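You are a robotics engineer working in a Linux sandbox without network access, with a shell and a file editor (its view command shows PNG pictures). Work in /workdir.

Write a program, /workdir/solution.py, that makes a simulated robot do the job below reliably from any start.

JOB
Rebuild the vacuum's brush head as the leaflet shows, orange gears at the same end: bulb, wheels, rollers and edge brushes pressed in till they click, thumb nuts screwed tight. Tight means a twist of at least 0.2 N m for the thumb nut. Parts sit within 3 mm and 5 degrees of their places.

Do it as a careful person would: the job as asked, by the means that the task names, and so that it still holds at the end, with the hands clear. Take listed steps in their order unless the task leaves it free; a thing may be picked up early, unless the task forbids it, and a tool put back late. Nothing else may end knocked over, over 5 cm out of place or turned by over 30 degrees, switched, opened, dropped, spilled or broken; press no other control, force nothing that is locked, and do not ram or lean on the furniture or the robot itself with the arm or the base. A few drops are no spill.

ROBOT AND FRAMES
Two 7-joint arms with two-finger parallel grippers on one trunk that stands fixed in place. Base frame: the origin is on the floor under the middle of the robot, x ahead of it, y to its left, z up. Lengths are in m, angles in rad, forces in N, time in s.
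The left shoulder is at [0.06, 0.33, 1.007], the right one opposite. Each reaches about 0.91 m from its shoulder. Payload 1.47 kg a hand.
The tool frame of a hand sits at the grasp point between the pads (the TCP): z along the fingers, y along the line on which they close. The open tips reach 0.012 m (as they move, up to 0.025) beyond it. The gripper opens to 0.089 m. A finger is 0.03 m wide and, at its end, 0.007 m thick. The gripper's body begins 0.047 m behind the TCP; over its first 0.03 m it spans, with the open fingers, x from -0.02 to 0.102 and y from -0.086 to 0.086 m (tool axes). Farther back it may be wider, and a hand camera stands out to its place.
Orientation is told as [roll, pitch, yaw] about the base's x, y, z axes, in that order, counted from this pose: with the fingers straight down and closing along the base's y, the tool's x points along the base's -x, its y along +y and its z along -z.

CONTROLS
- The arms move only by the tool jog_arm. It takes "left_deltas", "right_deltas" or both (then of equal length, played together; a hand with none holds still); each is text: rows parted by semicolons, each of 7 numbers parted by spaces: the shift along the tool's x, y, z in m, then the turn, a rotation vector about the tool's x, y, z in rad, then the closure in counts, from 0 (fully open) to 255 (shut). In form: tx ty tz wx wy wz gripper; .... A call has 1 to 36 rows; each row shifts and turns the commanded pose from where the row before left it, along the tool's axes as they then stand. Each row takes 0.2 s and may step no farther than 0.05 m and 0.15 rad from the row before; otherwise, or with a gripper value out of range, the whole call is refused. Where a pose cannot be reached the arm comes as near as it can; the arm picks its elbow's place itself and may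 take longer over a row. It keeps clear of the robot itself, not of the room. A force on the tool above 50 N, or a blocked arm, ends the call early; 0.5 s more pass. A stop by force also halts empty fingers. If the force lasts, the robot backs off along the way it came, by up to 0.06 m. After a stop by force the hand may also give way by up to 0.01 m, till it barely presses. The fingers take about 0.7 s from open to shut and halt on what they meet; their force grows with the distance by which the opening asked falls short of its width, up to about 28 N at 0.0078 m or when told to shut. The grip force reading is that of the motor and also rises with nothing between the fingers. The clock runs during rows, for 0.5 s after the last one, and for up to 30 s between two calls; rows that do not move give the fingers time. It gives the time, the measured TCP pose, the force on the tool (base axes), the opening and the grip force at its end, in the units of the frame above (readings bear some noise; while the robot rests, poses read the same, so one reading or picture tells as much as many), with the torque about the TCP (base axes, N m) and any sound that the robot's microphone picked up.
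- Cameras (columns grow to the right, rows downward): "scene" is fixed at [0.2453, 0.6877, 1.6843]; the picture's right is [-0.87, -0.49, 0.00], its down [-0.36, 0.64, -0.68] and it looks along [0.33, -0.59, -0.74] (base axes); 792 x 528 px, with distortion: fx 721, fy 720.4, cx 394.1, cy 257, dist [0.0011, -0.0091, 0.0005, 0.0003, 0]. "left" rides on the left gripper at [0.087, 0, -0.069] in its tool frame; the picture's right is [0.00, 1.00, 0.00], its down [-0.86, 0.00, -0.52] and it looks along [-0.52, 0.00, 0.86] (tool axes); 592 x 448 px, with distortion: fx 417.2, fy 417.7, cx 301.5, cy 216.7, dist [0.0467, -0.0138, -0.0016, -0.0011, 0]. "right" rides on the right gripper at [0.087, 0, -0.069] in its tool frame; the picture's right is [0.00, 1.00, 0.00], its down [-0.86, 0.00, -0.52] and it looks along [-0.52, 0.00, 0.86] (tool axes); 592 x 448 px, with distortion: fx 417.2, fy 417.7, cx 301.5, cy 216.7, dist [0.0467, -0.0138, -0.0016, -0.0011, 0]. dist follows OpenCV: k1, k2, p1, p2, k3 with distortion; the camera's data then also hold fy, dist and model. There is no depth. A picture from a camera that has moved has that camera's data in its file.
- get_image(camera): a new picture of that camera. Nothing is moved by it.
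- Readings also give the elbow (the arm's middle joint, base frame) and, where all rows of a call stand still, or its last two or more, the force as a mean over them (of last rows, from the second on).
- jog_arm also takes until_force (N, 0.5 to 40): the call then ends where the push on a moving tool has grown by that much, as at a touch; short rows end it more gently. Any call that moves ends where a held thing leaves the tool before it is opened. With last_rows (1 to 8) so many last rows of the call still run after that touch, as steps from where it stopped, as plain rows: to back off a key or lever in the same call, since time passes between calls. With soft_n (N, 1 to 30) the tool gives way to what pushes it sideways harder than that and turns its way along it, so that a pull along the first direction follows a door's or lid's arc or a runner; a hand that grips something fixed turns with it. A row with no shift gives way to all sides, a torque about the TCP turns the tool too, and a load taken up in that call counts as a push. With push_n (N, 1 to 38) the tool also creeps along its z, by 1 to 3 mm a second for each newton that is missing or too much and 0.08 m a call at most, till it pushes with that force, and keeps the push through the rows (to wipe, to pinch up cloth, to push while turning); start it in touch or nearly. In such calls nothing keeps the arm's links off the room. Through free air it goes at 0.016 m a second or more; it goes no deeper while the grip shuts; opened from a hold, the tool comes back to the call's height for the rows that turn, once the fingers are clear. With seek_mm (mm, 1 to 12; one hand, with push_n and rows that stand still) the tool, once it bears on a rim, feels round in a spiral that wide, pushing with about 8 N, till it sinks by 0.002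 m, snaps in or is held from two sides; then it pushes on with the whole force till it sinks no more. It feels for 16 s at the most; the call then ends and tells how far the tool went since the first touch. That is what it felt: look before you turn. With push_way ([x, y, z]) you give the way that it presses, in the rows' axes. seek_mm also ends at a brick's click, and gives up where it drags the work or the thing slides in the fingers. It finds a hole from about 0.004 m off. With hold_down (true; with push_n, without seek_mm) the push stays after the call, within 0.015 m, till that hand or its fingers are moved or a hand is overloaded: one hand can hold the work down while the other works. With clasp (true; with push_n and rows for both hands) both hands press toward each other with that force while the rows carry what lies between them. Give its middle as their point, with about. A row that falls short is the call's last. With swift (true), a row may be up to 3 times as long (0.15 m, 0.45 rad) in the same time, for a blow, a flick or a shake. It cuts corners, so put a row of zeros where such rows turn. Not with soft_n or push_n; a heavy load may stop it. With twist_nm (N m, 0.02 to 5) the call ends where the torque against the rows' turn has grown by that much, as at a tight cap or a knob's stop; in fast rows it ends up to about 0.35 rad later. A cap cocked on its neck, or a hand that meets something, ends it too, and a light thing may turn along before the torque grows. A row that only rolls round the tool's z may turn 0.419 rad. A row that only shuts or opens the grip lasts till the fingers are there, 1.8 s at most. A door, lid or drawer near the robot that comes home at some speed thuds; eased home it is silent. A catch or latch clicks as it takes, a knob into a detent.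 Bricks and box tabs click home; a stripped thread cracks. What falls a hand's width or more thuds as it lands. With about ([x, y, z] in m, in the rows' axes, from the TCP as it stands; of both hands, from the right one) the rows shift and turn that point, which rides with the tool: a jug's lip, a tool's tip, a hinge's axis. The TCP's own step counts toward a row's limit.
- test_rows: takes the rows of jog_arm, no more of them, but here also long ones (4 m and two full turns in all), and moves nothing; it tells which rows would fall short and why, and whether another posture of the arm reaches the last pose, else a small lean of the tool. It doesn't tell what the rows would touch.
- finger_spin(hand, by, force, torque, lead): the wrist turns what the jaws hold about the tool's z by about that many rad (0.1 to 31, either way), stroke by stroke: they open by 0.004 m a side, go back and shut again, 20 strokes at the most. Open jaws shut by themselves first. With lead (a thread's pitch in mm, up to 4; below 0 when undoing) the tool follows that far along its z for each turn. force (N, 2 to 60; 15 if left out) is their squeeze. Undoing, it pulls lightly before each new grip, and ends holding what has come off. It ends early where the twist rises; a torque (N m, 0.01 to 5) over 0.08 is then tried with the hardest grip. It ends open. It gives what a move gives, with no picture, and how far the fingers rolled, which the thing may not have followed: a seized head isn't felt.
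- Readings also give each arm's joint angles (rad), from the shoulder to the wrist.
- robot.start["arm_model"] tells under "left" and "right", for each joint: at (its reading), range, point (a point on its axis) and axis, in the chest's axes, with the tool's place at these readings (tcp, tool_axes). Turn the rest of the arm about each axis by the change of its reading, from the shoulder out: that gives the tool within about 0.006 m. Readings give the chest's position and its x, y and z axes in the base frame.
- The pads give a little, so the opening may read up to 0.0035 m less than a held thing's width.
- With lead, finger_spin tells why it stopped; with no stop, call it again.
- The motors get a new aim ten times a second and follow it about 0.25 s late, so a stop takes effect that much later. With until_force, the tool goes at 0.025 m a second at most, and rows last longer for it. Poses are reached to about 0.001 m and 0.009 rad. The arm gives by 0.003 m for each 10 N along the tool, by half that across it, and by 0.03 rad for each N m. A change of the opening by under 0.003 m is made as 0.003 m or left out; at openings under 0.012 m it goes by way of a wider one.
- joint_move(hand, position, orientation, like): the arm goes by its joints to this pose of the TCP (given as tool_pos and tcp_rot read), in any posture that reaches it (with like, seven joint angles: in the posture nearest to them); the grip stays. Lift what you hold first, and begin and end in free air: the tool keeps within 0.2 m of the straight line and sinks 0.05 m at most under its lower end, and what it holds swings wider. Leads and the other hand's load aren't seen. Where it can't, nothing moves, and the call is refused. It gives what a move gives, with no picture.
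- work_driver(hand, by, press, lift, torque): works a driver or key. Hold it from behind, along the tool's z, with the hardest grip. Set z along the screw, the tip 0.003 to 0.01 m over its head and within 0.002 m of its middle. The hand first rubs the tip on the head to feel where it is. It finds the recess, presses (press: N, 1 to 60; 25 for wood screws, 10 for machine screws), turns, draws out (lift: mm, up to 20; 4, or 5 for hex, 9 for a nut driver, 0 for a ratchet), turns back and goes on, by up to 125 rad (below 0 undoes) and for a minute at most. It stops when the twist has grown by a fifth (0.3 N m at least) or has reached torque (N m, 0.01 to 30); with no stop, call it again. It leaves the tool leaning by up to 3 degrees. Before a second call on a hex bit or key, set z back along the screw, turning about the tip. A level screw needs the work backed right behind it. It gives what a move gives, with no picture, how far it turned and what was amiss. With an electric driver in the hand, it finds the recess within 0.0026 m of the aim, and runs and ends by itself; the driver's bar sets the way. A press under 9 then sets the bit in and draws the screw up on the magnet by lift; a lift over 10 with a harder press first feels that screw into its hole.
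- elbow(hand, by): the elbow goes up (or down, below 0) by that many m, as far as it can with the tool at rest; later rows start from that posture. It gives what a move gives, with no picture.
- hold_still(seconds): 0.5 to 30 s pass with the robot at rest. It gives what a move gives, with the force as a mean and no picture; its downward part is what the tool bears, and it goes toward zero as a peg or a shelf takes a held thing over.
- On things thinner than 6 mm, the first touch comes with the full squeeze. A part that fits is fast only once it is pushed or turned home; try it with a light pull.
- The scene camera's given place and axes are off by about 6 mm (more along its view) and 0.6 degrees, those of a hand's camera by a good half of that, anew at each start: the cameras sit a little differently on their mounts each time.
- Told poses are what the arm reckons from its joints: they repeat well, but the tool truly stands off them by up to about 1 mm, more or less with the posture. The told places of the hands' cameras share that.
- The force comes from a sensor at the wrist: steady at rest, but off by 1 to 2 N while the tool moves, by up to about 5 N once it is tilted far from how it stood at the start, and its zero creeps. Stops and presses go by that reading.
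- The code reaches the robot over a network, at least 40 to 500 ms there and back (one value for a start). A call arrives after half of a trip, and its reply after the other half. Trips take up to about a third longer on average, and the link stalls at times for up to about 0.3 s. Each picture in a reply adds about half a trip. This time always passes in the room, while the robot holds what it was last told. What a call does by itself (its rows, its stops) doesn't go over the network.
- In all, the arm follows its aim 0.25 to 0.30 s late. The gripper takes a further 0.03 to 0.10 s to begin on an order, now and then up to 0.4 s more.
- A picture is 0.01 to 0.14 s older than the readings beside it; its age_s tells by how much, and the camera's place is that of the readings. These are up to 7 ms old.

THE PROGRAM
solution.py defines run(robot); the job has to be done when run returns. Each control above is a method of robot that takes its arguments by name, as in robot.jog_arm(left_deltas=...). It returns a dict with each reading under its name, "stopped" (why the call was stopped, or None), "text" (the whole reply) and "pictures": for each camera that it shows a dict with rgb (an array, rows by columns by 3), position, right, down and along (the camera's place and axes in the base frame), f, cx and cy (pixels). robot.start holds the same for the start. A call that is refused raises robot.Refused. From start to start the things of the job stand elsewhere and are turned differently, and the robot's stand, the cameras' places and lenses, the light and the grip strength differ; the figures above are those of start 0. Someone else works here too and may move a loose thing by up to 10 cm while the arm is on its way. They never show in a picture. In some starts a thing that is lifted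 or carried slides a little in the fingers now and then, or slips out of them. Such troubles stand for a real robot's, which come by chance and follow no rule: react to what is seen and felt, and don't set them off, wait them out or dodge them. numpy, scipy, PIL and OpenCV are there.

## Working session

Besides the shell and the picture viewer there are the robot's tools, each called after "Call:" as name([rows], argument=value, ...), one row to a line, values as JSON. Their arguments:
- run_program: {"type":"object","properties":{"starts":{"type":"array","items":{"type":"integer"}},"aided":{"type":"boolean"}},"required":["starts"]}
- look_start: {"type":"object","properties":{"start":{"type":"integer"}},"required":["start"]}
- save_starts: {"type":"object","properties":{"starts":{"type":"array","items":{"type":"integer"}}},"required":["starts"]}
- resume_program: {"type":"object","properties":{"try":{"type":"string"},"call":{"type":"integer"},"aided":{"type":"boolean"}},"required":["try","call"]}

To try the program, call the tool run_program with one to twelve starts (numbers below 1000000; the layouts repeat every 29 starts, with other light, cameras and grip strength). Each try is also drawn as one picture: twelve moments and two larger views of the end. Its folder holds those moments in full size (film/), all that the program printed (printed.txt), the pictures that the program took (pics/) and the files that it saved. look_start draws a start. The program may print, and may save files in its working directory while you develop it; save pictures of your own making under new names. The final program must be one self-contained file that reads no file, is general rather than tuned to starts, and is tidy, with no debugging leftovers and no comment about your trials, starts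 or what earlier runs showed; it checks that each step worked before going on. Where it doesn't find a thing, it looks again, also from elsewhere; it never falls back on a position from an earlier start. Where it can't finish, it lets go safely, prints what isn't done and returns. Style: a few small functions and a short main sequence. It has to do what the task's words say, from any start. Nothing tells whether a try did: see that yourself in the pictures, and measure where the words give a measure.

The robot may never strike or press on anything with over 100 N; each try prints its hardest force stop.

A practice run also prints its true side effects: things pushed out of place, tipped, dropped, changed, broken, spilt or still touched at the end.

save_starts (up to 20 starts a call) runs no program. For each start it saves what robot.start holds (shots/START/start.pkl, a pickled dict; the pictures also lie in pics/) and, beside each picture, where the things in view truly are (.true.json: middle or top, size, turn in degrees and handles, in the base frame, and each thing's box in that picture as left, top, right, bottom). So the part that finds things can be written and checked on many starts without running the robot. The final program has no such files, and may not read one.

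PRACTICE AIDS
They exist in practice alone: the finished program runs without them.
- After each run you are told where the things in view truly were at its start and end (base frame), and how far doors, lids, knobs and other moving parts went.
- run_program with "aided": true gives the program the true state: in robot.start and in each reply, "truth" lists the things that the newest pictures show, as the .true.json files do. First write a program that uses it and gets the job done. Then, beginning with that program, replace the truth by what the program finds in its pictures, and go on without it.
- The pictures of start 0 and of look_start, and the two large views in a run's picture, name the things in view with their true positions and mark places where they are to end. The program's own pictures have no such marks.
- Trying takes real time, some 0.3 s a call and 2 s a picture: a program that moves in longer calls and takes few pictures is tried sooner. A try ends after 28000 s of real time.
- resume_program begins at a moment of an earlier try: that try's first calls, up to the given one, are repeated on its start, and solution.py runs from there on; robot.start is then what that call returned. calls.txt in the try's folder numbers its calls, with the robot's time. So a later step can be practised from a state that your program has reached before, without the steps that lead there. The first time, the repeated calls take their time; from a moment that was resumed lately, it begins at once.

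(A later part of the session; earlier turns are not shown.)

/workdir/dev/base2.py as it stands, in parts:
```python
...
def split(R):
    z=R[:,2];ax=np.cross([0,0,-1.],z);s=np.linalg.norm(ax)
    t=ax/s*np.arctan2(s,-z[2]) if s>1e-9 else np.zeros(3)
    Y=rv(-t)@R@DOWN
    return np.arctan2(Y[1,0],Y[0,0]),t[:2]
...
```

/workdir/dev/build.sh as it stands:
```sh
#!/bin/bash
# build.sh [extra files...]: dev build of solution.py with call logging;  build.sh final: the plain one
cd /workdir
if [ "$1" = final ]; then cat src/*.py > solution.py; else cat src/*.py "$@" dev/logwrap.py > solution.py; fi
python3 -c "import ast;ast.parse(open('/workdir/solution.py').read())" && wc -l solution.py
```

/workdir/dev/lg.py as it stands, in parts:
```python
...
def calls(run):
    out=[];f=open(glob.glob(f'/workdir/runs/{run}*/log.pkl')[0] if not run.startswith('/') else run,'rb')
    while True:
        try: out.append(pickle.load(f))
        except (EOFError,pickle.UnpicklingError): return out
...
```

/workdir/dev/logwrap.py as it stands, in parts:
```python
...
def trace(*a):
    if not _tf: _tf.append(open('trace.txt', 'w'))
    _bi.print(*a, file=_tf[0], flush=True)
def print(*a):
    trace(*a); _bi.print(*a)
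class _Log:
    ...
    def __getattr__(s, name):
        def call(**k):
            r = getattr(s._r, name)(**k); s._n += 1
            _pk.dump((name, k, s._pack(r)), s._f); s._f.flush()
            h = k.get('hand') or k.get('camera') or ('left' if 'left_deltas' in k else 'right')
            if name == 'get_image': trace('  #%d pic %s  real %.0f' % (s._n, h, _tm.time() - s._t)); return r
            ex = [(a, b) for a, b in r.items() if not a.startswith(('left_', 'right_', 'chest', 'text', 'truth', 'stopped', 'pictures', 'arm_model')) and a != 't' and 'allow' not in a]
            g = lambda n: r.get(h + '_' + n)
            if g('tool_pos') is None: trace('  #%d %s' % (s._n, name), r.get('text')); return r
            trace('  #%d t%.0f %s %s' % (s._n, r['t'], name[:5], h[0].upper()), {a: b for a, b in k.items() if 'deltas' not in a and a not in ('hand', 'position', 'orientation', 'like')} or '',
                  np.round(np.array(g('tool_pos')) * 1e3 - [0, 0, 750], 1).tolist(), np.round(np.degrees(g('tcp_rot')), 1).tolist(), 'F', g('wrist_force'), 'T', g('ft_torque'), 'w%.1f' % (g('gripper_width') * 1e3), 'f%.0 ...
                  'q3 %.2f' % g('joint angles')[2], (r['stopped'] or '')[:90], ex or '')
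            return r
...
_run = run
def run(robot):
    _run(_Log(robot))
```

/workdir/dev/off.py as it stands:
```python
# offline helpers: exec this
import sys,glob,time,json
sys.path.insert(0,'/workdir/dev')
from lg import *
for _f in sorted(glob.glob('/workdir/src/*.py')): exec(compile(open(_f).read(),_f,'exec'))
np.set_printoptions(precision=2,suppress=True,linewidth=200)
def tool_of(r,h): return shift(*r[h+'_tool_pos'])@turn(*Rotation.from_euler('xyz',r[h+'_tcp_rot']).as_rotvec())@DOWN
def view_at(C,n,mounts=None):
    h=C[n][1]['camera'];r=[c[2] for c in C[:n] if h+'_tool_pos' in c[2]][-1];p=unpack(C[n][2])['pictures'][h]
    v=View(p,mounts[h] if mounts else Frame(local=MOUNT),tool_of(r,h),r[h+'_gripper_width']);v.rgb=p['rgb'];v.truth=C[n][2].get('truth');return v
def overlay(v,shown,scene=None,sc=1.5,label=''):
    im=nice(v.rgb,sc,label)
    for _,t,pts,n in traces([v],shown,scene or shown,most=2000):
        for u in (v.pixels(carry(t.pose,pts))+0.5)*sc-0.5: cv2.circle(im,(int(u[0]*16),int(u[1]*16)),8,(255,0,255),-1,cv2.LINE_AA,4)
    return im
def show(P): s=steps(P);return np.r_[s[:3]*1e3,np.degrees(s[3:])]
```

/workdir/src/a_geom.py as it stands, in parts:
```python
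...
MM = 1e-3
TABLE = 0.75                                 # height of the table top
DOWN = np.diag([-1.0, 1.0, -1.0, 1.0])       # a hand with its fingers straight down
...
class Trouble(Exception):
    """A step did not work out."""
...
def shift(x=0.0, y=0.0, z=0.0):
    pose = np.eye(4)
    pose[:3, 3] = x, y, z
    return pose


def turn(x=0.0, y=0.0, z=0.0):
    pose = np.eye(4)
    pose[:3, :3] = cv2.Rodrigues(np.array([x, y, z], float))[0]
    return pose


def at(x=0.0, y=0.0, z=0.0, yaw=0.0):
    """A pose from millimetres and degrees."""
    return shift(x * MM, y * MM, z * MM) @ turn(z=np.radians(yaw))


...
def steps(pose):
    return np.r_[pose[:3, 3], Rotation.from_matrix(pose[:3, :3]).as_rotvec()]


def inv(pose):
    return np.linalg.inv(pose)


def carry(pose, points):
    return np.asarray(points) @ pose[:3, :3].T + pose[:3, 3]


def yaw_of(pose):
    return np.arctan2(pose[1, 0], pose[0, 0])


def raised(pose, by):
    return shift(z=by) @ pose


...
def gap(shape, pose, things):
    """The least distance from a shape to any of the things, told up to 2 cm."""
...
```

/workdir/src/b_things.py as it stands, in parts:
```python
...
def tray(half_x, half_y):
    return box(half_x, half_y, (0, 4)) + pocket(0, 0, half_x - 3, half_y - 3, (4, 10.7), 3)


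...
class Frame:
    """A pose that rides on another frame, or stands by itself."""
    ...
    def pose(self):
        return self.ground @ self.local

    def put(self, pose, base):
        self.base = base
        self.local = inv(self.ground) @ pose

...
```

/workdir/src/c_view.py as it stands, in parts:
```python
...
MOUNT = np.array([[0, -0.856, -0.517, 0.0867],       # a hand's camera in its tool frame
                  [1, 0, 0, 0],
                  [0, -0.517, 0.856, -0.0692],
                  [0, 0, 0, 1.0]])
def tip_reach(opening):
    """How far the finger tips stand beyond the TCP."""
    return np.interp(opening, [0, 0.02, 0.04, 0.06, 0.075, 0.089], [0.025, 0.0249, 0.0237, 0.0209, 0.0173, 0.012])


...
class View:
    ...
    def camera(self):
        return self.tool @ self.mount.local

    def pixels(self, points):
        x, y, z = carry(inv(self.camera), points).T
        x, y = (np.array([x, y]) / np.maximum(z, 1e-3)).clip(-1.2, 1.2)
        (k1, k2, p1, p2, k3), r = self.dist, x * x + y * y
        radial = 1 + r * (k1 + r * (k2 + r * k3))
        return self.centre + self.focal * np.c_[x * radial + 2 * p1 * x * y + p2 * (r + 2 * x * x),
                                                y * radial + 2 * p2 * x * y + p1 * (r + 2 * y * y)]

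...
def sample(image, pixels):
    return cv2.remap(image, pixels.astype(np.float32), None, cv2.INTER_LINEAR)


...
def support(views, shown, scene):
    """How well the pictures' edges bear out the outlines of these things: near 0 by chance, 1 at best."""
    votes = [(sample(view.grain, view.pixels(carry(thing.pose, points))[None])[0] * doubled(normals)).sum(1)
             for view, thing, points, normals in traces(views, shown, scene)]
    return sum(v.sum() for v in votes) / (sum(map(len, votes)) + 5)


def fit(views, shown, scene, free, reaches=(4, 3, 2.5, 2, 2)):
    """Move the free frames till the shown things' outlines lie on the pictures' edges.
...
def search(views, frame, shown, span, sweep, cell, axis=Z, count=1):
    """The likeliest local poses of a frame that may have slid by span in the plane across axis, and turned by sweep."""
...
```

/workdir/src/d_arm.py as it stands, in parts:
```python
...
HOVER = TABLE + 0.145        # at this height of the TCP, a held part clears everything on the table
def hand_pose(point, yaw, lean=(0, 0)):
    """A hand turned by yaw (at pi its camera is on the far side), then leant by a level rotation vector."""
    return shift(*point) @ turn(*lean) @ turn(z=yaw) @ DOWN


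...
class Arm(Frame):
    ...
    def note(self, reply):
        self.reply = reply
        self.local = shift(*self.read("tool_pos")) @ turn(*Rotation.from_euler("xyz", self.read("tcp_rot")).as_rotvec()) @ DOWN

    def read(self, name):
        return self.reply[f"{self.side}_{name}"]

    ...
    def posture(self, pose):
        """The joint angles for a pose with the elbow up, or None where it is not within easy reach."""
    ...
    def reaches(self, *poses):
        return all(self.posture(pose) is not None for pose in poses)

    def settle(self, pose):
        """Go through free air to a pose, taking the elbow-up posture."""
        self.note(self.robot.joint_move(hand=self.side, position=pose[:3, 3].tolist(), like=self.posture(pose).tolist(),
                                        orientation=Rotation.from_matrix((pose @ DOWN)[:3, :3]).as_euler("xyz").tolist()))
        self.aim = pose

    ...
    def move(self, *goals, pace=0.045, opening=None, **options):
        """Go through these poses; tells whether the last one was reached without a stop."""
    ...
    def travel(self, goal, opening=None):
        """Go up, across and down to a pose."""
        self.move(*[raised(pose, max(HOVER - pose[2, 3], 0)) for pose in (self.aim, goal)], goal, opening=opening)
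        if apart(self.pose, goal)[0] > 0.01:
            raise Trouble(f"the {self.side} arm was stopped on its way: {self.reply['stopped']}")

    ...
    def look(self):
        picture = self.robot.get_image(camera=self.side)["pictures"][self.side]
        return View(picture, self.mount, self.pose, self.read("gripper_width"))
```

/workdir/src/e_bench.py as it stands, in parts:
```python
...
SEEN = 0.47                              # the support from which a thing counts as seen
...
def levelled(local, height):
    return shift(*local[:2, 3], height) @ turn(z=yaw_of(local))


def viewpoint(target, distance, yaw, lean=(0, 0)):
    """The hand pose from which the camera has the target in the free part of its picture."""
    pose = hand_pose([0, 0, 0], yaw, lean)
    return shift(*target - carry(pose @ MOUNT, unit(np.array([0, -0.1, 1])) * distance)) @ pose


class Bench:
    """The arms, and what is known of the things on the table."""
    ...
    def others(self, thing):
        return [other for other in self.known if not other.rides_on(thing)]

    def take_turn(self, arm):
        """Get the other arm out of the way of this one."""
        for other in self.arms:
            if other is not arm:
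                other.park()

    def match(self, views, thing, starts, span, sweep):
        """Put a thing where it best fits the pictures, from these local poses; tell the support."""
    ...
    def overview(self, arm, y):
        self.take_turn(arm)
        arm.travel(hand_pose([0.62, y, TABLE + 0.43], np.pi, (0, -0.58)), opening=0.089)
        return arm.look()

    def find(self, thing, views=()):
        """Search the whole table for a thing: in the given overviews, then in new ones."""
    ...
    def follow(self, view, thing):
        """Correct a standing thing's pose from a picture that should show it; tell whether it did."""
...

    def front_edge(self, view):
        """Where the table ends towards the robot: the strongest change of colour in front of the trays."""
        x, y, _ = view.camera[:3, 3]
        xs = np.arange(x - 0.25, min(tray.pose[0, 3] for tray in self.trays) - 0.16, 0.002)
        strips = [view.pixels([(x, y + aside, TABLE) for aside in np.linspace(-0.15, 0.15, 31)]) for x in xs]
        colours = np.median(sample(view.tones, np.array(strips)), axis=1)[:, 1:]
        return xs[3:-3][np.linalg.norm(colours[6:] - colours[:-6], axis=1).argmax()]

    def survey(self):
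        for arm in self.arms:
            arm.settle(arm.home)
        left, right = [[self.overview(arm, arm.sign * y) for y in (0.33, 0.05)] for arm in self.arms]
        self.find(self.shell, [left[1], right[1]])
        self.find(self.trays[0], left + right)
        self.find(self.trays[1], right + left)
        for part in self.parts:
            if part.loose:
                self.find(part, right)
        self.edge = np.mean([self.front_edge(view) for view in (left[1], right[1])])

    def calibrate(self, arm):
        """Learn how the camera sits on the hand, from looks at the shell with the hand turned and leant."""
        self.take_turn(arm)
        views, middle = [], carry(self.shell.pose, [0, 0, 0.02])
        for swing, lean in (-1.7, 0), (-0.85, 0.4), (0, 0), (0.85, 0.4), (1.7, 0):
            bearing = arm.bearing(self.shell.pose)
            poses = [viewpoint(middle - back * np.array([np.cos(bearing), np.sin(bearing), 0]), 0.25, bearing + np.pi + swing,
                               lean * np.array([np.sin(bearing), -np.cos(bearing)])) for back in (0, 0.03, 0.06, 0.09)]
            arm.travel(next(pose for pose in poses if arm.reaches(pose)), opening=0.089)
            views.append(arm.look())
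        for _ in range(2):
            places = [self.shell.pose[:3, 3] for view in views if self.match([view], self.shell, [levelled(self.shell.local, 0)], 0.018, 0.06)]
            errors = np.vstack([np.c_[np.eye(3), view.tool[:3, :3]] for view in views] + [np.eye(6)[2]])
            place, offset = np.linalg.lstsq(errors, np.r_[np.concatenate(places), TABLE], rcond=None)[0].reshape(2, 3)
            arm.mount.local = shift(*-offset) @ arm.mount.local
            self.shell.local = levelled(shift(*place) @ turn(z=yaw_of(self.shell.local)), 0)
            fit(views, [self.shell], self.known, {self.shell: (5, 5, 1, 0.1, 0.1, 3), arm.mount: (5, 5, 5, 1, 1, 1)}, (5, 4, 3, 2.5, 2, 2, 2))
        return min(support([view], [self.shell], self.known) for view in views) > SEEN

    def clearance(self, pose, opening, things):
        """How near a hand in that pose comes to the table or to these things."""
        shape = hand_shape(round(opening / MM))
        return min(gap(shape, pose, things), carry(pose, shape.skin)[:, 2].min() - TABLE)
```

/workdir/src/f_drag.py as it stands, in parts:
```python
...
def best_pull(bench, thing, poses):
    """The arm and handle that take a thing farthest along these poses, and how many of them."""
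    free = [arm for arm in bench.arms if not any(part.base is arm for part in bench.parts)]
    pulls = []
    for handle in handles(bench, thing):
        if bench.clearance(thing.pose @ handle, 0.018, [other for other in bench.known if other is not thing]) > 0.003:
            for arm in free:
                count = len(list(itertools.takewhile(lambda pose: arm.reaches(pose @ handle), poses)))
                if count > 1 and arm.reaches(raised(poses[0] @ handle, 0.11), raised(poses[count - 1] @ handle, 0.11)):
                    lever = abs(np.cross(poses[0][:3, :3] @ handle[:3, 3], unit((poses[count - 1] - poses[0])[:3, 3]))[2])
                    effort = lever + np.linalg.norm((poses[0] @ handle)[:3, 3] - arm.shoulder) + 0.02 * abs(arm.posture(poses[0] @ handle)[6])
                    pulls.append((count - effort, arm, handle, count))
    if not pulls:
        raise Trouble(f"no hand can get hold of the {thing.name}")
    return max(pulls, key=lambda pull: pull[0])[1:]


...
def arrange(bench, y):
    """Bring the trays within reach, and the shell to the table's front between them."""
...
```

View /workdir/view/a.png

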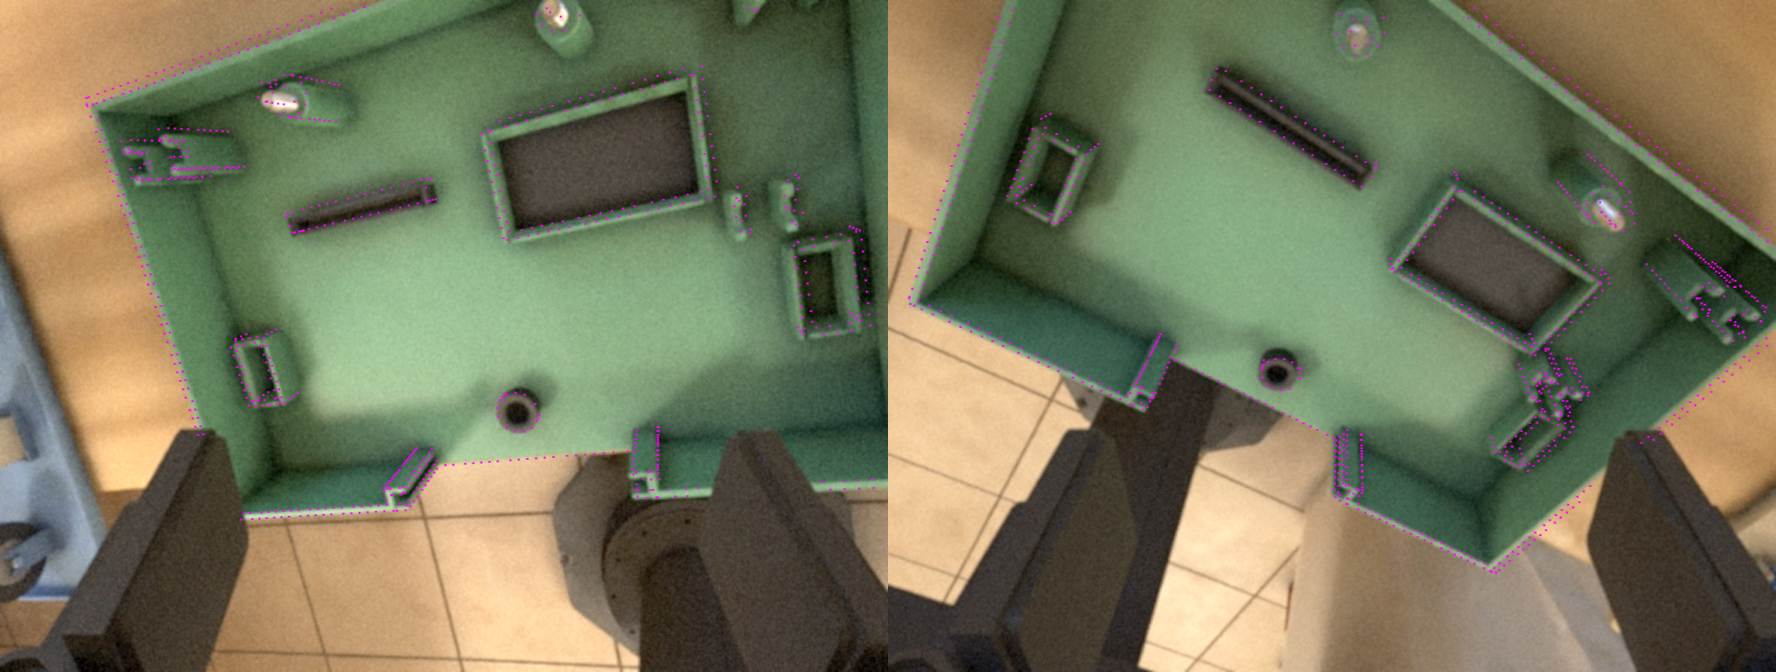

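```bash
cd /workdir && cat > /tmp/t2.py <<'E'
exec(open('/workdir/dev/off.py').read())
C=calls('/workdir/runs/008_start3/log.pkl')
for t in C[14][2]['truth'][:20]: print(str(t)[:420])
print(C[14][2].keys()); print(C[13][2]['text'][:900])
E
python3 /tmp/t2.py; cat shots/10/pics/*scene*.true.json | head -c 1500
```

```text
{'name': 'brush head shell', 'centre': [0.741, 0.117, 0.78], 'size': [0.288, 0.19, 0.06], 'yaw': -6.0, 'tilt': 0, 'foot_top_z': [0.75, 0.809]}
{'name': 'brush roll', 'centre': [0.75, 0.518, 0.778], 'size': [0.247, 0.036, 0.036], 'yaw': 0.0, 'tilt': 11, 'foot_top_z': [0.757, 0.799]}
{'name': 'brush motor', 'centre': [0.879, 0.385, 0.772], 'size': [0.092, 0.036, 0.036], 'yaw': -90.0, 'tilt': 11, 'foot_top_z': [0.75, 0.793]}
{'name': 'idler gear', 'centre': [0.686, 0.456, 0.773], 'size': [0.024, 0.03, 0.03], 'yaw': -90.0, 'tilt': 11, 'foot_top_z': [0.755, 0.791]}
{'name': 'circuit board', 'centre': [0.761, 0.361, 0.773], 'size': [0.06, 0.006, 0.038], 'yaw': -90.0, 'tilt': 0, 'foot_top_z': [0.754, 0.792]}
{'name': 'headlamp lens', 'centre': [0.813, 0.386, 0.774], 'size': [0.103, 0.003, 0.04], 'yaw': -90.0, 'tilt': 0, 'foot_top_z': [0.754, 0.794]}
{'name': 'sole plate', 'centre': [0.798, -0.23, 0.771], 'size': [0.28, 0.19, 0.018], 'yaw': -90.0, 'tilt': 0, 'foot_top_z': [0.762, 0.779]}
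{'name': 'squeegee strip', 'centre': [0.668, -0.23, 0.764], 'size': [0.12, 0.004, 0.021], 'yaw': -90.0, 'tilt': 0, 'foot_top_z': [0.754, 0.775]}
{'name': 'bearing block', 'centre': [0.696, 0.396, 0.774], 'size': [0.012, 0.026, 0.04], 'yaw': -90.0, 'tilt': 0, 'foot_top_z': [0.754, 0.794]}
{'name': 'bearing block', 'centre': [0.696, 0.341, 0.774], 'size': [0.012, 0.026, 0.04], 'yaw': -90.0, 'tilt': 0, 'foot_top_z': [0.754, 0.794]}
{'name': 'headlamp bulb', 'centre': [0.751, 0.451, 0.77], 'size': [0.014, 0.014, 0.032], 'yaw': -90.0, 'tilt': 0, 'foot_top_z': [0.754, 0.786]}
{'name': 'rear wheel', 'centre': [0.626, 0.43, 0.779], 'size': [0.026, 0.046, 0.046], 'yaw': -90.0, 'tilt': 11, 'foot_top_z': [0.752, 0.806]}
{'name': 'front roller', 'centre': [0.66, -0.125, 0.766], 'size': [0.036, 0.017, 0.017], 'yaw': -90.0, 'tilt': 11, 'foot_top_z': [0.756, 0.776]}
{'name': 'edge brush', 'centre': [0.627, -0.135, 0.76], 'size': [0.012, 0.03, 0.019], 'yaw': 159.0, 'tilt': 90, 'foot_top_z': [0.754, 0.766]}
{'name': 'thumb nut', 'centre': [0.615, -0.2, 0.76], 'size': [0.026, 0.025, 0.013], 'yaw': -90.0, 'tilt': 0, 'foot_top_z': [0.754, 0.767]}
{'name': 'rear wheel', 'centre': [0.626, 0.355, 0.779], 'size': [0.026, 0.046, 0.046], 'yaw': -90.0, 'tilt': 11, 'foot_top_z': [0.752, 0.806]}
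dict_keys(['stopped', 'text', 'taken', 'truth', 'pictures'])
t: 52.1
left_tool_pos: [0.585, 0.3889, 0.8906]
left_tcp_rot: [0.0, 0.003, -1.571]
left_wrist_force: [0.1, 0.0, 0.2]
left_ft_torque: [-0.01, 0.01, 0.0]
left_gripper_width: 0.0601
left_finger_force: 0.0
left_joint angles: [-0.148, 0.271, 0.04, 1.925, -0.019, 0.944, 1.473]
left_elbow: [0.1879, 0.3471, 1.275]
right_tool_pos: [0.4207, -0.4189, 0.9805]
right_tcp_rot: [-0.002, 0.001, -3.142]
right_wrist_force: [-0.3, 0.4, -0.2]
right_ft_torque: [-0.06, -0.05, 0.0]
right_gripper_width: 0.0887
right_finger_force: 0.1
right_joint angles: [-0.195, -0.34, -0.044, 2.344, -0.014, 1.136, -0.232]
right_elbow: [0.0119, -0.323, 1.301]
left joints allow a turn about the tool's z of: [4.712, -1.571]
chest position: [-0.0001, -0.0, 1.0069]
chest axes: [[1.0, 0.0, 0.0], [0.0, 1.0, 0.0], [0.0, 0.0, 1.0]]
{"time_s": 0.0, "things": [{"name": "brush head shell", "centre": [0.682, -0.023, 0.78], "size": [0.288, 0.19, 0.06], "yaw": -10.0, "tilt": 0, "foot_top_z": [0.75, 0.809], "box": [281, 205, 481, 336]}, {"name": "brush roll", "centre": [0.701, 0.346, 0.778], "size": [0.247, 0.036, 0.036], "yaw": -1.0, "tilt": 11, "foot_top_z": [0.757, 0.799], "box": [214, 413, 393, 472]}, {"name": "brush motor", "centre": [0.829, 0.211, 0.772], "size": [0.092, 0.036, 0.036], "yaw": -91.0, "tilt": 11, "foot_top_z": [0.75, 0.793], "box": [227, 326, 268, 383]}, {"name": "idler gear", "centre": [0.636, 0.284, 0.773], "size": [0.024, 0.03, 0.03], "yaw": -91.0, "tilt": 11, "foot_top_z": [0.755, 0.791], "box": [350, 405, 373, 425]}, {"name": "circuit board", "centre": [0.71, 0.188, 0.773], "size": [0.06, 0.006, 0.038], "yaw": -91.0, "tilt": 0, "foot_top_z": [0.754, 0.792], "box": [323, 332, 338, 374]}, {"name": "headlamp lens", "centre": [0.762, 0.213, 0.774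], "size": [0.103, 0.003, 0.04], "yaw": -91.0, "tilt": 0, "foot_top_z": [0.754, 0.794], "box": [278, 326, 305, 392]}, {"name": "sole plate", "centre": [0.802, -0.405, 0.77], "size": [0.28, 0.19, 0.018], "yaw": 1.0, "tilt": 0, "foot_top_z": [0.761, 0.78], "box": [303, 112, 444, 174]}, {"name": "squeegee strip", "centre": [0.618, -0.38, 0.764], "size": [0.12, 0.004, 0.021], "yaw": -90.0, "tilt": 0, "foot_top_z": [0.754, 0.775], "box": [449, 140, 461, 178]}, {"name": "bearing block", "centre": [0.645, 0.224, 0.774], "size": [0.012, 0.026, 0.04], "yaw
```

```bash
cd /workdir && python3 - <<'E'
import re
p='src/e_bench.py';s=open(p).read()
a=s.index('    def front_edge');b=s.index('    def survey')
s=s[:a]+'''    def front_edge(self, view):
        """Where the table ends towards the robot: the first sharp, straight change of tone in front of the trays."""
        x, y, _ = view.camera[:3, 3]
        xs = np.arange(min(tray.pose[0, 3] for tray in self.trays) - 0.17, x - 0.25, -0.002)
        strips = [view.pixels([(x, y + aside, TABLE) for aside in np.linspace(-0.15, 0.15, 31)]) for x in xs]
        tones = sample(view.tones, np.array(strips))
        change = np.median(np.linalg.norm(tones[3:] - tones[:-3], axis=2), axis=1)
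        return xs[(change > 0.6 * change.max()).argmax() + 2]

'''+s[b:]
open(p,'w').write(s)
E
cat > /tmp/t3.py <<'E'
exec(open('/workdir/dev/off.py').read())
import types
for run in sorted(glob.glob('/workdir/runs/00[78]*')):
    C=calls(run+'/log.pkl')
    P=[n for n in range(1,len(C)) if C[n][0]=='get_image'][:4]
    tr=[t for n in P for t in (C[n][2].get('truth') or []) if t['name']=='brush roll'][0]
    b=types.SimpleNamespace(trays=[Frame(local=shift(tr['centre'][0],0,0))])
    out=[]
    for n in P:
        v=view_at(C,n)
        if abs(v.camera[1,3])<0.15: out.append(round(Bench.front_edge(b,v),3))
    print(run[-12:],tr['centre'][0],out)
E
python3 /tmp/t3.py
```

```text
s/007_start1 0.705 [np.float64(0.473), np.float64(0.489)]
/007_start10 0.701 [np.float64(0.483), np.float64(0.487)]
s/007_start2 0.703 [np.float64(0.487), np.float64(0.481)]
s/007_start3 0.75 [np.float64(0.528), np.float64(0.536)]
s/007_start4 0.747 [np.float64(0.531), np.float64(0.525)]
s/007_start5 0.697 [np.float64(0.481), np.float64(0.487)]
s/007_start6 0.747 [np.float64(0.525), np.float64(0.527)]
s/007_start7 0.678 [np.float64(0.478), np.float64(0.482)]
s/008_start0 0.7 [np.float64(0.478), np.float64(0.484)]
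/008_start10 0.701 [np.float64(0.485), np.float64(0.487)]
s/008_start3 0.75 [np.float64(0.53), np.float64(0.538)]
s/008_start5 0.697 [np.float64(0.481), np.float64(0.487)]
```

```bash
cd /workdir && python3 - <<'E'
p='src/e_bench.py';s=open(p).read()
a=s.index('    def survey');b=s.index('    def clearance')
s=s[:a]+'''    def survey(self):
        """Find everything, and learn how the cameras sit."""
        for arm in self.arms:
            arm.settle(arm.home)
        left, right = [[self.overview(arm, arm.sign * y) for y in (0.33, 0.05)] for arm in self.arms]
        self.find(self.shell, [left[1], right[1]])
        for arm in self.arms[::-1]:
            if not self.calibrate(arm):
                self.find(self.shell)
                self.calibrate(arm)
        self.find(self.trays[0], left + right)
        self.find(self.trays[1], right + left)
        for part in self.parts:
            if part.loose:
                self.find(part, right)
        self.edge = np.mean([self.front_edge(view) for view in (left[1], right[1])])

    def calibrate(self, arm):
        """Learn how the camera sits on the hand, from looks at the shell with the hand turned and leant."""
        self.take_turn(arm)
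        shell, views, bearing = self.shell, [], arm.bearing(self.shell.pose)
        for swing, least in (-1.7, 0), (-0.85, 0.4), (0, 0), (0.85, 0.4), (1.7, 0):
            poses = [viewpoint(carry(shell.pose, [0, 0, 0.02]), 0.25, bearing + np.pi + swing, lean * np.array([np.sin(bearing), -np.cos(bearing)]))
                     for lean in np.arange(least, 1, 0.1)]
            arm.travel(next(pose for pose in poses if arm.reaches(pose)), opening=0.089)
            views.append(arm.look())

        def matched(view):
            return self.match([view], shell, [levelled(shell.local, 0)], 0.018, 0.06)

        def merit(mount):
            arm.mount.local = mount
            return matched(views[1]) + matched(views[3])

        arm.mount.local = max((MOUNT @ at(z=out) for out in range(-12, 13, 4)), key=merit)
        for _ in range(2):
            places = [shell.pose[:3, 3] for view in views if matched(view) is not None]
            errors = np.vstack([np.c_[np.eye(3), view.tool[:3, :3]] for view in views] + [np.eye(6)[2]])
            place, offset = np.linalg.lstsq(errors, np.r_[np.concatenate(places), TABLE], rcond=None)[0].reshape(2, 3)
            arm.mount.local = shift(*-offset) @ arm.mount.local
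            shell.local = levelled(shift(*place) @ turn(z=yaw_of(shell.local)), 0)
            fit(views, [shell], self.known, {shell: (5, 5, 1, 0.1, 0.1, 3), arm.mount: (5, 5, 5, 1, 1, 1)}, (5, 4, 3, 2.5, 2, 2, 2))
        return min(support([view], [shell], self.known) for view in views) > SEEN

'''+s[b:]
open(p,'w').write(s)
E
cat > /tmp/t4.py <<'E'
exec(open('/workdir/dev/off.py').read())
for st in 0,3,5:
    C=calls('/workdir/runs/008_start%d/log.pkl'%st)
    class R: start=C[0][2]
    b=Bench(R())
    P=[n for n in range(1,len(C)) if C[n][0]=='get_image'][-10:]
    tr=[t for t in C[P[-1]][2]['truth'] if 'shell' in t['name']][0]
    for arm,ns in zip(b.arms[::-1],(P[:5],P[5:])):
        it=iter(ns); arm.travel=lambda *a,**k:None; arm.park=lambda:None; b.take_turn=lambda a:None
        arm.look=lambda: view_at(C,next(it),{arm.side:arm.mount})
        b.shell.local=at(tr['centre'][0]*1e3+3,tr['centre'][1]*1e3-3,0,tr['yaw']);b.known=[b.shell]
        t=time.time();r=b.calibrate(arm)
        print(st,arm.side,r,show(inv(MOUNT)@arm.mount.local),show(b.shell.local),tr['centre'],tr['yaw'],[round(float(support([view_at(C,n,{arm.side:arm.mount})],[b.shell],[b.shell])),2) for n in ns],round(time.time()-t))
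E
python3 /tmp/t4.py
```

```text
0 right True [ 0.32  1.36 -1.98 -0.04  0.12 -0.37] [572.79  34.9    0.69   0.    -0.03 -89.58] [0.573, 0.035, 0.78] -90.0 [0.69, 0.68, 0.72, 0.71, 0.66] 6
0 left True [ 3.85 -2.88 -0.72  0.15  0.12  0.79] [572.87  34.18   0.94   0.    -0.02 -90.16] [0.573, 0.035, 0.78] -90.0 [0.73, 0.72, 0.71, 0.72, 0.69] 6
3 right True [-3.81  0.59 -4.4  -0.42 -0.16 -0.11] [627.27  35.35  -1.1   -0.02  -0.01 -89.69] [0.628, 0.035, 0.78] -90.0 [0.67, 0.65, 0.69, 0.67, 0.62] 7
3 left True [ 0.42 -3.74 -4.14 -0.2  -0.02 -0.12] [628.08  35.17   0.6   -0.02   0.04 -89.78] [0.628, 0.035, 0.78] -90.0 [0.69, 0.72, 0.72, 0.69, 0.66] 7
5 right True [-1.85  1.06 -3.48 -0.39  0.23  0.28] [598.45  41.98   1.13   0.03  -0.01 -90.14] [0.599, 0.042, 0.78] -90.0 [0.76, 0.71, 0.74, 0.72, 0.71] 7
5 left True [-0.86  2.19 -0.01  0.43  0.15  0.17] [599.28  42.3    0.96   0.03   0.03 -90.2 ] [0.599, 0.042, 0.78] -90.0 [0.74, 0.74, 0.71, 0.7, 0.7] 5
```

```bash
cd /workdir && python3 - <<'E'
p='src/f_drag.py';s=open(p).read()
s=s.replace('''        if bench.clearance(thing.pose @ handle, 0.018, [other for other in bench.known if other is not thing]) > 0.003:
''','''        room = bench.clearance(thing.pose @ handle, 0.018, [other for other in bench.known if other is not thing])
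        if room > 0.003 and bench.clearance(raised(thing.pose @ handle, 0.003), 0.018, [thing]) > 0.003:
''')
open(p,'w').write(s)
E
cat > src/g_parts.py <<'E'


# ---------------------------------------------------------------- picking and placing

LOOK = 0.075                               # how far over a grasp or a seat the hand stops to look
IN_HAND = (1.5, 0.3, 1.5, 1, 3, 0.7)       # how far a fit may move a part in the fingers

# The hand's pose in the part's frame, the part's pose in the seat's, and the openings to take it and to let it go.
Plan = namedtuple("Plan", "arm grip grasp placed openings")


def best_stance(bench, arm, part, pose, hold, width):
    """Of the turns that leave a part the same, the best for a hand that holds it there: cost, turn and opening."""
    stances = []
    for yaw in part.turns:
        hand = pose @ at(yaw=yaw) @ hold
        angles = arm.posture(hand)
        if angles is not None and arm.reaches(raised(hand, max(LOOK, HOVER - hand[2, 3]))):
            for margin in 0.004, 0.0025:
                room = bench.clearance(hand, width + 2 * margin, bench.others(part))
                if room > 0.001:
                    cost = 0.05 * abs(angles[6]) + 200 * (0.004 - min(room, margin)) + max(0.9 - angles[3], 0)
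                    stances.append((cost, at(yaw=yaw), width + 2 * margin))
    return min(stances, key=lambda stance: stance[0], default=None)


def plan_move(bench, part, seat):
    """The arm and the grasp that take a part from where it is to a seat."""
    plans = []
    for tilt in 0, 10, -10, 20, -20, 30, 40:
        for arm, grip, flip in itertools.product(bench.arms, part.grips, [0] if 180 in part.turns else [0, 180]):
            width = grip.width * MM
            hold = at(*grip.spot, grip.yaw + flip) @ turn(y=np.radians(tilt)) @ shift(z=grip.tips * MM + tip_reach(width)) @ DOWN
            take = best_stance(bench, arm, part, part.pose, hold, width)
            give = take and best_stance(bench, arm, part, seat.pose, hold, width)
            if give:
                plans.append((take[0] + give[0] + abs(tilt) / 30, Plan(arm, grip, take[1] @ hold, give[1] @ inv(take[1]), (take[2], give[2]))))
        if plans and min(cost for cost, _ in plans) < abs(tilt) / 30 + 0.4:
            break
    if not plans:
        raise Trouble(f"no hand can take the {part.name} to its place")
    return min(plans, key=lambda plan: plan[0])[1]


def ground_of(frame):
    while frame.base.base is not None:
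        frame = frame.base
    return frame


def check(bench, view, part):
    """Correct the pose of a part that rests on something from a picture; tell the support."""
    bench.follow(view, ground_of(part))
    part.local = search([view], part, [part], 0.004, 0, 0.001)[0] if part.loose else part.local
    fit([view], [part], bench.known, {part: (1, 1, 0.5, 2, 2, 2)})
    return support([view], [part], bench.known)


def pick(bench, part, plan):
    arm = plan.arm
    bench.take_turn(arm)
    arm.travel(raised(part.pose @ plan.grasp, LOOK), opening=0.06)
    seen = check(bench, arm.look(), part)
    grasp = part.pose @ plan.grasp
    arm.move(raised(grasp, 0.045), opening=plan.openings[0])
    if not arm.move(grasp, until_force=5):
        raise Trouble(f"the fingers met something on their way to the {part.name}")
    arm.move(opening=0)
    held = inv(arm.pose) @ part.pose
    ideal = inv(plan.grasp)
    part.base, part.local = arm, shift(held[0, 3] - ideal[0, 3], 0, held[2, 3] - ideal[2, 3]) @ ideal
    arm.move(raised(arm.aim, 0.03), pace=0.01)


def place(bench, part, seat, plan):
    arm = plan.arm

    def goal():
        return seat.pose @ plan.placed @ inv(part.local)

    arm.travel(raised(goal(), LOOK))
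    view = arm.look()
    fit([view], [part], bench.known, {part: IN_HAND})
    seen = support([view], [part], bench.known)
    bench.follow(view, ground_of(seat))
    entry = next((lift for lift in np.arange(0, LOOK, 0.002) if gap(part.shape, raised(seat.pose, lift), bench.others(part)) > 0.003), LOOK)
    arm.move(raised(goal(), entry + 0.002))
    arm.move(raised(goal(), -0.004), pace=0.002, until_force=5)
    high = (part.pose - seat.pose)[2, 3]
    if high > 0.003:
        arm.move(push_n=10, seek_mm=4)
    if part.clicks:
        for force in 12, 12, 12:
            arm.move(raised(arm.aim, -0.005), pace=0.001, until_force=force)
    part.put(seat.pose @ plan.placed, seat.base)
    part.loose = False
    arm.move(opening=plan.openings[1])
    arm.move(raised(arm.aim, LOOK))
    arm.move(opening=0.06)
    check(bench, arm.look(), part)
E
cat > dev/tr.py <<'E'


# ---- development only: tracing and checkpoints
def _wrap(cls, name, fmt):
    f = getattr(cls, name) if cls else globals()[name]
    def g(*a, **k):
        r = f(*a, **k); trace('    ' + name, fmt(r, *a, **k)); return r
    setattr(cls, name, g) if cls else globals().__setitem__(name, g)
def _show(P):
    s = steps(P); return np.round(np.r_[s[:3] * 1e3, np.degrees(s[3:])], 1).tolist()
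def _true(P):
    T = [t for t in _TRUTH[0] or []]
    if not T: return ''
    t = min(T, key=lambda t: np.linalg.norm(t['centre'] - P[:3, 3]))
    return 'true %s %s yaw %s tilt %s' % (t['name'], np.round((t['centre'] - P[:3, 3]) * 1e3, 1).tolist(), t['yaw'], t['tilt'])
_TRUTH = [None]
_wrap(Bench, 'match', lambda r, s, v, t, st, sp, sw: '%s span %.3f -> %.2f %s' % (t.name, sp, r, _show(t.local)) if sp != 0.018 else '.')
_wrap(Bench, 'calibrate', lambda r, s, a: (r, _show(inv(MOUNT) @ a.mount.local), _show(s.shell.local)))
_wrap(None, 'plan_move', lambda r, b, p, s: '=== %s %s %s grasp %s open %s' % (p.name, r.arm.side, tuple(r.grip), _show(r.grasp @ DOWN), r.openings))
_wrap(None, 'check', lambda r, b, v, p: '%s %.2f local %s %s' % (p.name, r, _show(p.local), _true(p.pose)))
def _frames(b): return [b.table, b.shell, *b.trays, *b.parts, *b.arms, *[a.mount for a in b.arms], *[p.seat for p in b.parts]]
def save(b, tag=''):
    F = _frames(b); ix = lambda f: None if f is None else [i for i, g in enumerate(F) if g is f][0]
    r = b.arms[0].robot
    st = dict(frames=[(ix(f.base), f.local, getattr(f, 'loose', None)) for f in F], known=[ix(f) for f in b.known],
              arms=[(a.aim, a.closure) for a in b.arms], start={k: v for k, v in _START[0].items() if k != 'pictures'},
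              extra={k: v for k, v in b.__dict__.items() if k in ('edge', 'origins')})
    _pk.dump(st, open('state%d.pkl' % r._n, 'wb')); trace('--- state', r._n, tag)
_START = [None]
def load(robot, path):
    st = _pk.load(open(path, 'rb')); now = robot.start; robot.start = _START[0] = st['start']; b = Bench(robot); F = _frames(b)
    for f, (base, local, loose) in zip(F, st['frames']):
        f.base, f.local = None if base is None else F[base], local
        if loose is not None: f.loose = loose
    b.known = [F[i] for i in st['known']]; b.__dict__.update(st['extra']); robot._n = int(path.split('state')[-1][:-4])
    for a, (aim, cl) in zip(b.arms, st['arms']): a.aim, a.closure = aim, cl
    return b
E
python3 - <<'E'
p='/workdir/dev/logwrap.py';s=open(p).read()
s=s.replace("if name == 'get_image': trace(","if name == 'get_image': _TRUTH[0] = r.get('truth'); trace(")
s=s.replace("    _run(_Log(robot))","    _START[0] = robot.start; _run(_Log(robot))")
s=s.replace("(r['stopped'] or '')[:90]","(r['stopped'] or '').replace('the force on the tool changed by as much as was asked','FORCE').replace('stopped in ','')[:70]")
s=s.replace("'q3 %.2f' % g('joint angles')[2], ","'q3 %.2f' % g('joint angles')[2] if abs(g('joint angles')[2]) > 0.4 else '', ")
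open(p,'w').write(s)
E
cat > dev/ex6.py <<'E'
def run(robot):
    b = Bench(robot); b.survey(); print('edge', b.edge)
    arrange(b, 0.06)
    for part in b.parts[:10]:
        save(b, part.name)
        plan = plan_move(b, part, part.seat)
        pick(b, part, plan)
        place(b, part, part.seat, plan)
    save(b, 'left done')
E
sed -i 's#cat src/\*.py "$@" dev/logwrap.py#cat src/*.py dev/tr.py "$@" dev/logwrap.py#' dev/build.sh; dev/build.sh dev/ex6.py
cat > /tmp/t5.py <<'E'
exec(open('/workdir/dev/off.py').read())
C=calls('/workdir/runs/008_start0/log.pkl')
class R: start=C[0][2]
for edge in .48,.53:
    b=Bench(R()); b.shell.local=at(edge*1e3+95,60,0,-90); b.trays[0].local=at(630,365,0,-90); b.trays[1].local=at(670,-385,0,-90)
    b.known=[b.shell,*b.trays,*b.parts]
    for i,p in enumerate([p for p in b.parts if p.name in('thumb nut','edge brush')]): p.local=shift(-.09+.06*i,-.125,0)@p.local
    for i,p in enumerate(b.parts):
        if i==10: b.shell.local=at(edge*1e3+95,-70,0,-90)
        t=time.time()
        try:
            r=plan_move(b,p,p.seat)
            entry = next((lift for lift in np.arange(0, LOOK, 0.002) if gap(p.shape, raised(p.seat.pose, lift), b.others(p)) > 0.003), LOOK)
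            print(p.name,r.arm.side,tuple(r.grip),show(r.grasp@DOWN),round(np.degrees(yaw_of(r.placed))),np.array(r.openings)*1e3,'entry',entry,round(time.time()-t,1),
                  [round(b.clearance(P,o,b.others(p))*1e3,1) for P,o in zip((p.pose@r.grasp,p.seat.pose@r.placed@r.grasp),r.openings)])
        except Trouble as e: print(e)
        p.put(p.seat.pose,p.seat.base)
E
python3 /tmp/t5.py
```

```text
1033 solution.py
circuit board left (0, 1.8, 6, (0, 0, 0)) [  0.     0.    30.99   0.     0.   180.  ] 0 [9.8 9.8] entry 0.014 0.2 [np.float64(16.7), np.float64(8.0)]
bulb left (0, 14.2, -2, (0, 0, 0)) [  0.     0.    22.93   0.     0.   -80.  ] -40 [22.2 22.2] entry 0.014 1.1 [np.float64(7.3), np.float64(5.2)]
idler gear left (0, 30, -4.5, (0, 0, 0)) [ -3.44   0.    19.5  -15.69   0.   179.32] 0 [38. 38.] entry 0.026000000000000002 0.6 [np.float64(8.4), np.float64(1.6)]
bearing block left (90, 12.2, 5, (0, 0, 0)) [  0.     0.    29.94  -0.    -0.   -90.  ] 0 [20.2 17.2] entry 0.02 0.2 [np.float64(16.8), np.float64(2.5)]
bearing block left (90, 12.2, 5, (0, 0, 0)) [  0.     0.    29.94  -0.    -0.   -90.  ] 0 [20.2 17.2] entry 0.02 0.1 [np.float64(16.8), np.float64(2.5)]
no hand can take the motor to its place
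lens left (0, 3.2, 4, (0, 0, 0)) [  0.     0.    28.98   0.     0.   180.  ] 0 [11.2  8.2] entry 0.044 0.3 [np.float64(15.8), np.float64(2.8)]
brush roll left (0, 33, -6, (0, 0, 0)) [  0.     0.    18.12   0.     0.   180.  ] 0 [41. 38.] entry 0.012 0.2 [np.float64(15.0), np.float64(3.3)]
rear wheel left (90, 13.6, 10, (0, 0, 0)) [  0.     0.    34.93  -0.    -0.   -90.  ] 0 [21.6 21.6] entry 0.032 0.2 [np.float64(6.5), np.float64(3.8)]
rear wheel left (90, 13.6, 10, (0, 0, 0)) [  0.     0.    34.93  -0.    -0.   -90.  ] 0 [21.6 21.6] entry 0.032 0.2 [np.float64(6.5), np.float64(3.8)]
sole plate right (0, 11.2, 1.5, (0, 3, 3)) [ 0.    3.   29.44  0.    0.    0.  ] 0 [19.2 19.2] entry 0.018000000000000002 0.4 [np.float64(12.8), np.float64(6.0)]
thumb nut right (0, 26, -3.5, (0, 0, 0)) [  0.     0.    21.04   0.     0.   -80.  ] 0 [34. 34.] entry 0.016 1.3 [np.float64(3.2), np.float64(3.0)]
thumb nut right (0, 26, -3.5, (0, 0, 0)) [   0.      0.     21.04   -0.     -0.   -100.  ] 40 [34. 34.] entry 0.016 0.9 [np.float64(3.2), np.float64(3.0)]
front roller right (0, 16.4, -4, (0, 0, 0)) [  0.     0.    20.92   0.     0.   180.  ] -180 [24.4 24.4] entry 0.016 0.2 [np.float64(6.5), np.float64(5.5)]
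front roller right (0, 16.4, -4, (0, 0, 0)) [ 0.    0.   20.92  0.    0.    0.  ] 0 [24.4 24.4] entry 0.016 0.2 [np.float64(6.5), np.float64(5.5)]
squeegee right (0, 4, 1.5, (0, 0, 0)) [  0.     0.    26.48   0.     0.   180.  ] -180 [12. 12.] entry 0.014 0.3 [np.float64(3.7), np.float64(2.1)]
edge brush right (90, 11.4, 1, (0, 0, 0)) [  0.     0.    25.94  -0.    -0.   -90.  ] 0 [19.4 19.4] entry 0.014 0.4 [np.float64(10.3), np.float64(1.1)]
edge brush right (0, 29.4, 1, (0, 0, 0)) [  0.     0.    25.34   0.     0.   180.  ] -180 [37.4 37.4] entry 0.014 0.4 [np.float64(9.2), np.float64(1.6)]
circuit board left (0, 1.8, 6, (0, 0, 0)) [  0.     0.    30.99   0.     0.   180.  ] 0 [9.8 9.8] entry 0.014 0.2 [np.float64(16.7), np.float64(8.0)]
bulb left (0, 14.2, -2, (0, 0, 0)) [  0.     0.    22.93   0.     0.   -80.  ] -40 [22.2 22.2] entry 0.014 1.0 [np.float64(7.3), np.float64(5.2)]
idler gear left (0, 30, -4.5, (0, 0, 0)) [ -3.44   0.    19.5  -15.69   0.   179.32] 0 [38. 38.] entry 0.026000000000000002 0.5 [np.float64(8.4), np.float64(1.6)]
bearing block left (90, 12.2, 5, (0, 0, 0)) [  0.     0.    29.94  -0.    -0.   -90.  ] 0 [20.2 17.2] entry 0.02 0.1 [np.float64(16.8), np.float64(2.5)]
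bearing block left (90, 12.2, 5, (0, 0, 0)) [  0.     0.    29.94  -0.    -0.   -90.  ] 0 [20.2 17.2] entry 0.02 0.1 [np.float64(16.8), np.float64(2.5)]
no hand can take the motor to its place
lens left (0, 3.2, 4, (0, 0, 0)) [  0.     0.    28.98   0.     0.   180.  ] 0 [11.2  8.2] entry 0.044 0.3 [np.float64(15.8), np.float64(2.8)]
brush roll left (0, 33, -6, (0, 0, 0)) [  0.     0.    18.12   0.     0.   180.  ] 0 [41. 38.] entry 0.012 0.2 [np.float64(15.0), np.float64(3.3)]
rear wheel left (90, 13.6, 10, (0, 0, 0)) [ -0.    -6.07  34.4    7.85   7.85 -89.75] 0 [21.6 21.6] entry 0.032 0.2 [np.float64(5.3), np.float64(2.6)]
rear wheel left (90, 13.6, 10, (0, 0, 0)) [  0.     0.    34.93  -0.    -0.   -90.  ] 0 [21.6 21.6] entry 0.032 0.2 [np.float64(6.5), np.float64(3.8)]
sole plate right (0, 11.2, 1.5, (0, 3, 3)) [ 0.    3.   29.44  0.    0.    0.  ] 0 [19.2 19.2] entry 0.018000000000000002 0.4 [np.float64(12.8), np.float64(6.0)]
thumb nut right (0, 26, -3.5, (0, 0, 0)) [  0.     0.    21.04   0.     0.   -80.  ] 0 [34. 34.] entry 0.016 0.9 [np.float64(3.2), np.float64(3.0)]
thumb nut right (0, 26, -3.5, (0, 0, 0)) [ -0.63  -3.6   20.72   8.72   7.32 -99.72] 40 [34. 34.] entry 0.016 3.3 [np.float64(1.5), np.float64(1.3)]
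front roller right (0, 16.4, -4, (0, 0, 0)) [  0.     0.    20.92   0.     0.   180.  ] -180 [24.4 24.4] entry 0.016 0.2 [np.float64(6.5), np.float64(5.5)]
front roller right (0, 16.4, -4, (0, 0, 0)) [ 0.    0.   20.92  0.    0.    0.  ] 0 [24.4 24.4] entry 0.016 0.2 [np.float64(6.5), np.float64(5.5)]
squeegee right (0, 4, 1.5, (0, 0, 0)) [  0.     0.    26.48   0.     0.   180.  ] -180 [12. 12.] entry 0.014 0.2 [np.float64(3.7), np.float64(2.1)]
edge brush right (90, 11.4, 1, (0, 0, 0)) [  0.     0.    25.94  -0.    -0.   -90.  ] 0 [19.4 19.4] entry 0.014 0.4 [np.float64(10.3), np.float64(1.1)]
edge brush right (0, 29.4, 1, (0, 0, 0)) [  0.     0.    25.34   0.     0.   180.  ] -180 [37.4 37.4] entry 0.014 0.5 [np.float64(9.2), np.float64(1.6)]
```

```bash
cd /workdir && cat > dev/ex7.py <<'E'
def run(robot):
    b = Bench(robot); L, R = b.arms
    for a in b.arms: a.settle(a.home)
    R.travel(hand_pose([0.50, -0.06, TABLE + 0.42], np.pi, (0, -0.5)), opening=0.089)
    P = hand_pose([0.50, -0.06, TABLE + 0.22], -np.pi / 2, (-1.5, 0))
    print(L.posture(P))
    L.note(robot.joint_move(hand='left', position=P[:3, 3].tolist(), orientation=Rotation.from_matrix((P @ DOWN)[:3, :3]).as_euler("xyz").tolist())); L.aim = P
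    for o in 0.042, 0.015:
        L.move(opening=o); R.look()
    P = P @ turn(z=-np.pi / 2)
    L.note(robot.joint_move(hand='left', position=P[:3, 3].tolist(), orientation=Rotation.from_matrix((P @ DOWN)[:3, :3]).as_euler("xyz").tolist())); L.aim = P
    R.look()
E
dev/build.sh dev/ex7.py
```

```text
1036 solution.py
```

Call:
run_program(starts=[0], aided=true)

```text
start 0: the program ran to its end; ended at 19 s after 10 calls; force stops 0; side effects: none; picture: runs/009_start0/film.png
truly, at the start (base frame, m): brush head shell middle [0.698, -0.045, 0.78], turned -89.0 degrees; brush roll middle [0.7, 0.337, 0.778], turned 2.0 degrees; brush motor middle [0.833, 0.208, 0.772], turned -88.0 degrees; idler gear middle [0.638, 0.273, 0.773], turned -88.0 degrees; circuit board middle [0.716, 0.18, 0.773], turned -88.0 degrees; headlamp lens middle [0.767, 0.207, 0.774], turned -88.0 degrees; sole plate middle [0.748, -0.38, 0.771], turned -90.0 degrees; squeegee strip middle [0.618, -0.38, 0.764], turned -90.0 degrees; bearing block middle [0.649, 0.213, 0.774], turned -88.0 degrees; bearing block middle [0.651, 0.158, 0.774], turned -88.0 degrees; headlamp bulb middle [0.702, 0.27, 0.77], turned -88.0 degrees; rear wheel middle [0.579, 0.246, 0.779], turned -88.0 degrees; front roller middle [0.61, -0.275, 0.766], turned -90.0 degrees; edge brush middle [0.544, -0.304, 0.76], turned 98.0 degrees; thumb nut middle [0.574, -0.354, 0.76], turned -24.0 degrees; rear wheel middle [0.581, 0.171, 0.779], turned -88.0 degrees
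truly, at the end (base frame, m): brush head shell middle [0.698, -0.045, 0.78], turned -89.0 degrees; brush roll middle [0.7, 0.337, 0.778], turned 2.0 degrees; brush motor middle [0.833, 0.208, 0.772], turned -88.0 degrees; idler gear middle [0.638, 0.273, 0.773], turned -88.0 degrees; circuit board middle [0.716, 0.18, 0.773], turned -88.0 degrees; headlamp lens middle [0.767, 0.207, 0.774], turned -88.0 degrees; sole plate middle [0.748, -0.38, 0.771], turned -90.0 degrees; squeegee strip middle [0.618, -0.38, 0.764], turned -90.0 degrees; bearing block middle [0.649, 0.213, 0.774], turned -88.0 degrees; bearing block middle [0.651, 0.158, 0.774], turned -88.0 degrees; headlamp bulb middle [0.702, 0.27, 0.77], turned -88.0 degrees; rear wheel middle [0.579, 0.246, 0.779], turned -88.0 degrees; front roller middle [0.61, -0.275, 0.766], turned -90.0 degrees; edge brush middle [0.544, -0.304, 0.76], turned 98.0 degrees; thumb nut middle [0.574, -0.354, 0.76], turned -24.0 degrees; rear wheel middle [0.581, 0.171, 0.779], turned -88.0 degrees
[3.60321398e-01 3.34851317e-01 9.85245094e-07 2.13208022e+00
 1.81275902e+00 1.29212040e+00 6.53670299e-01]
```

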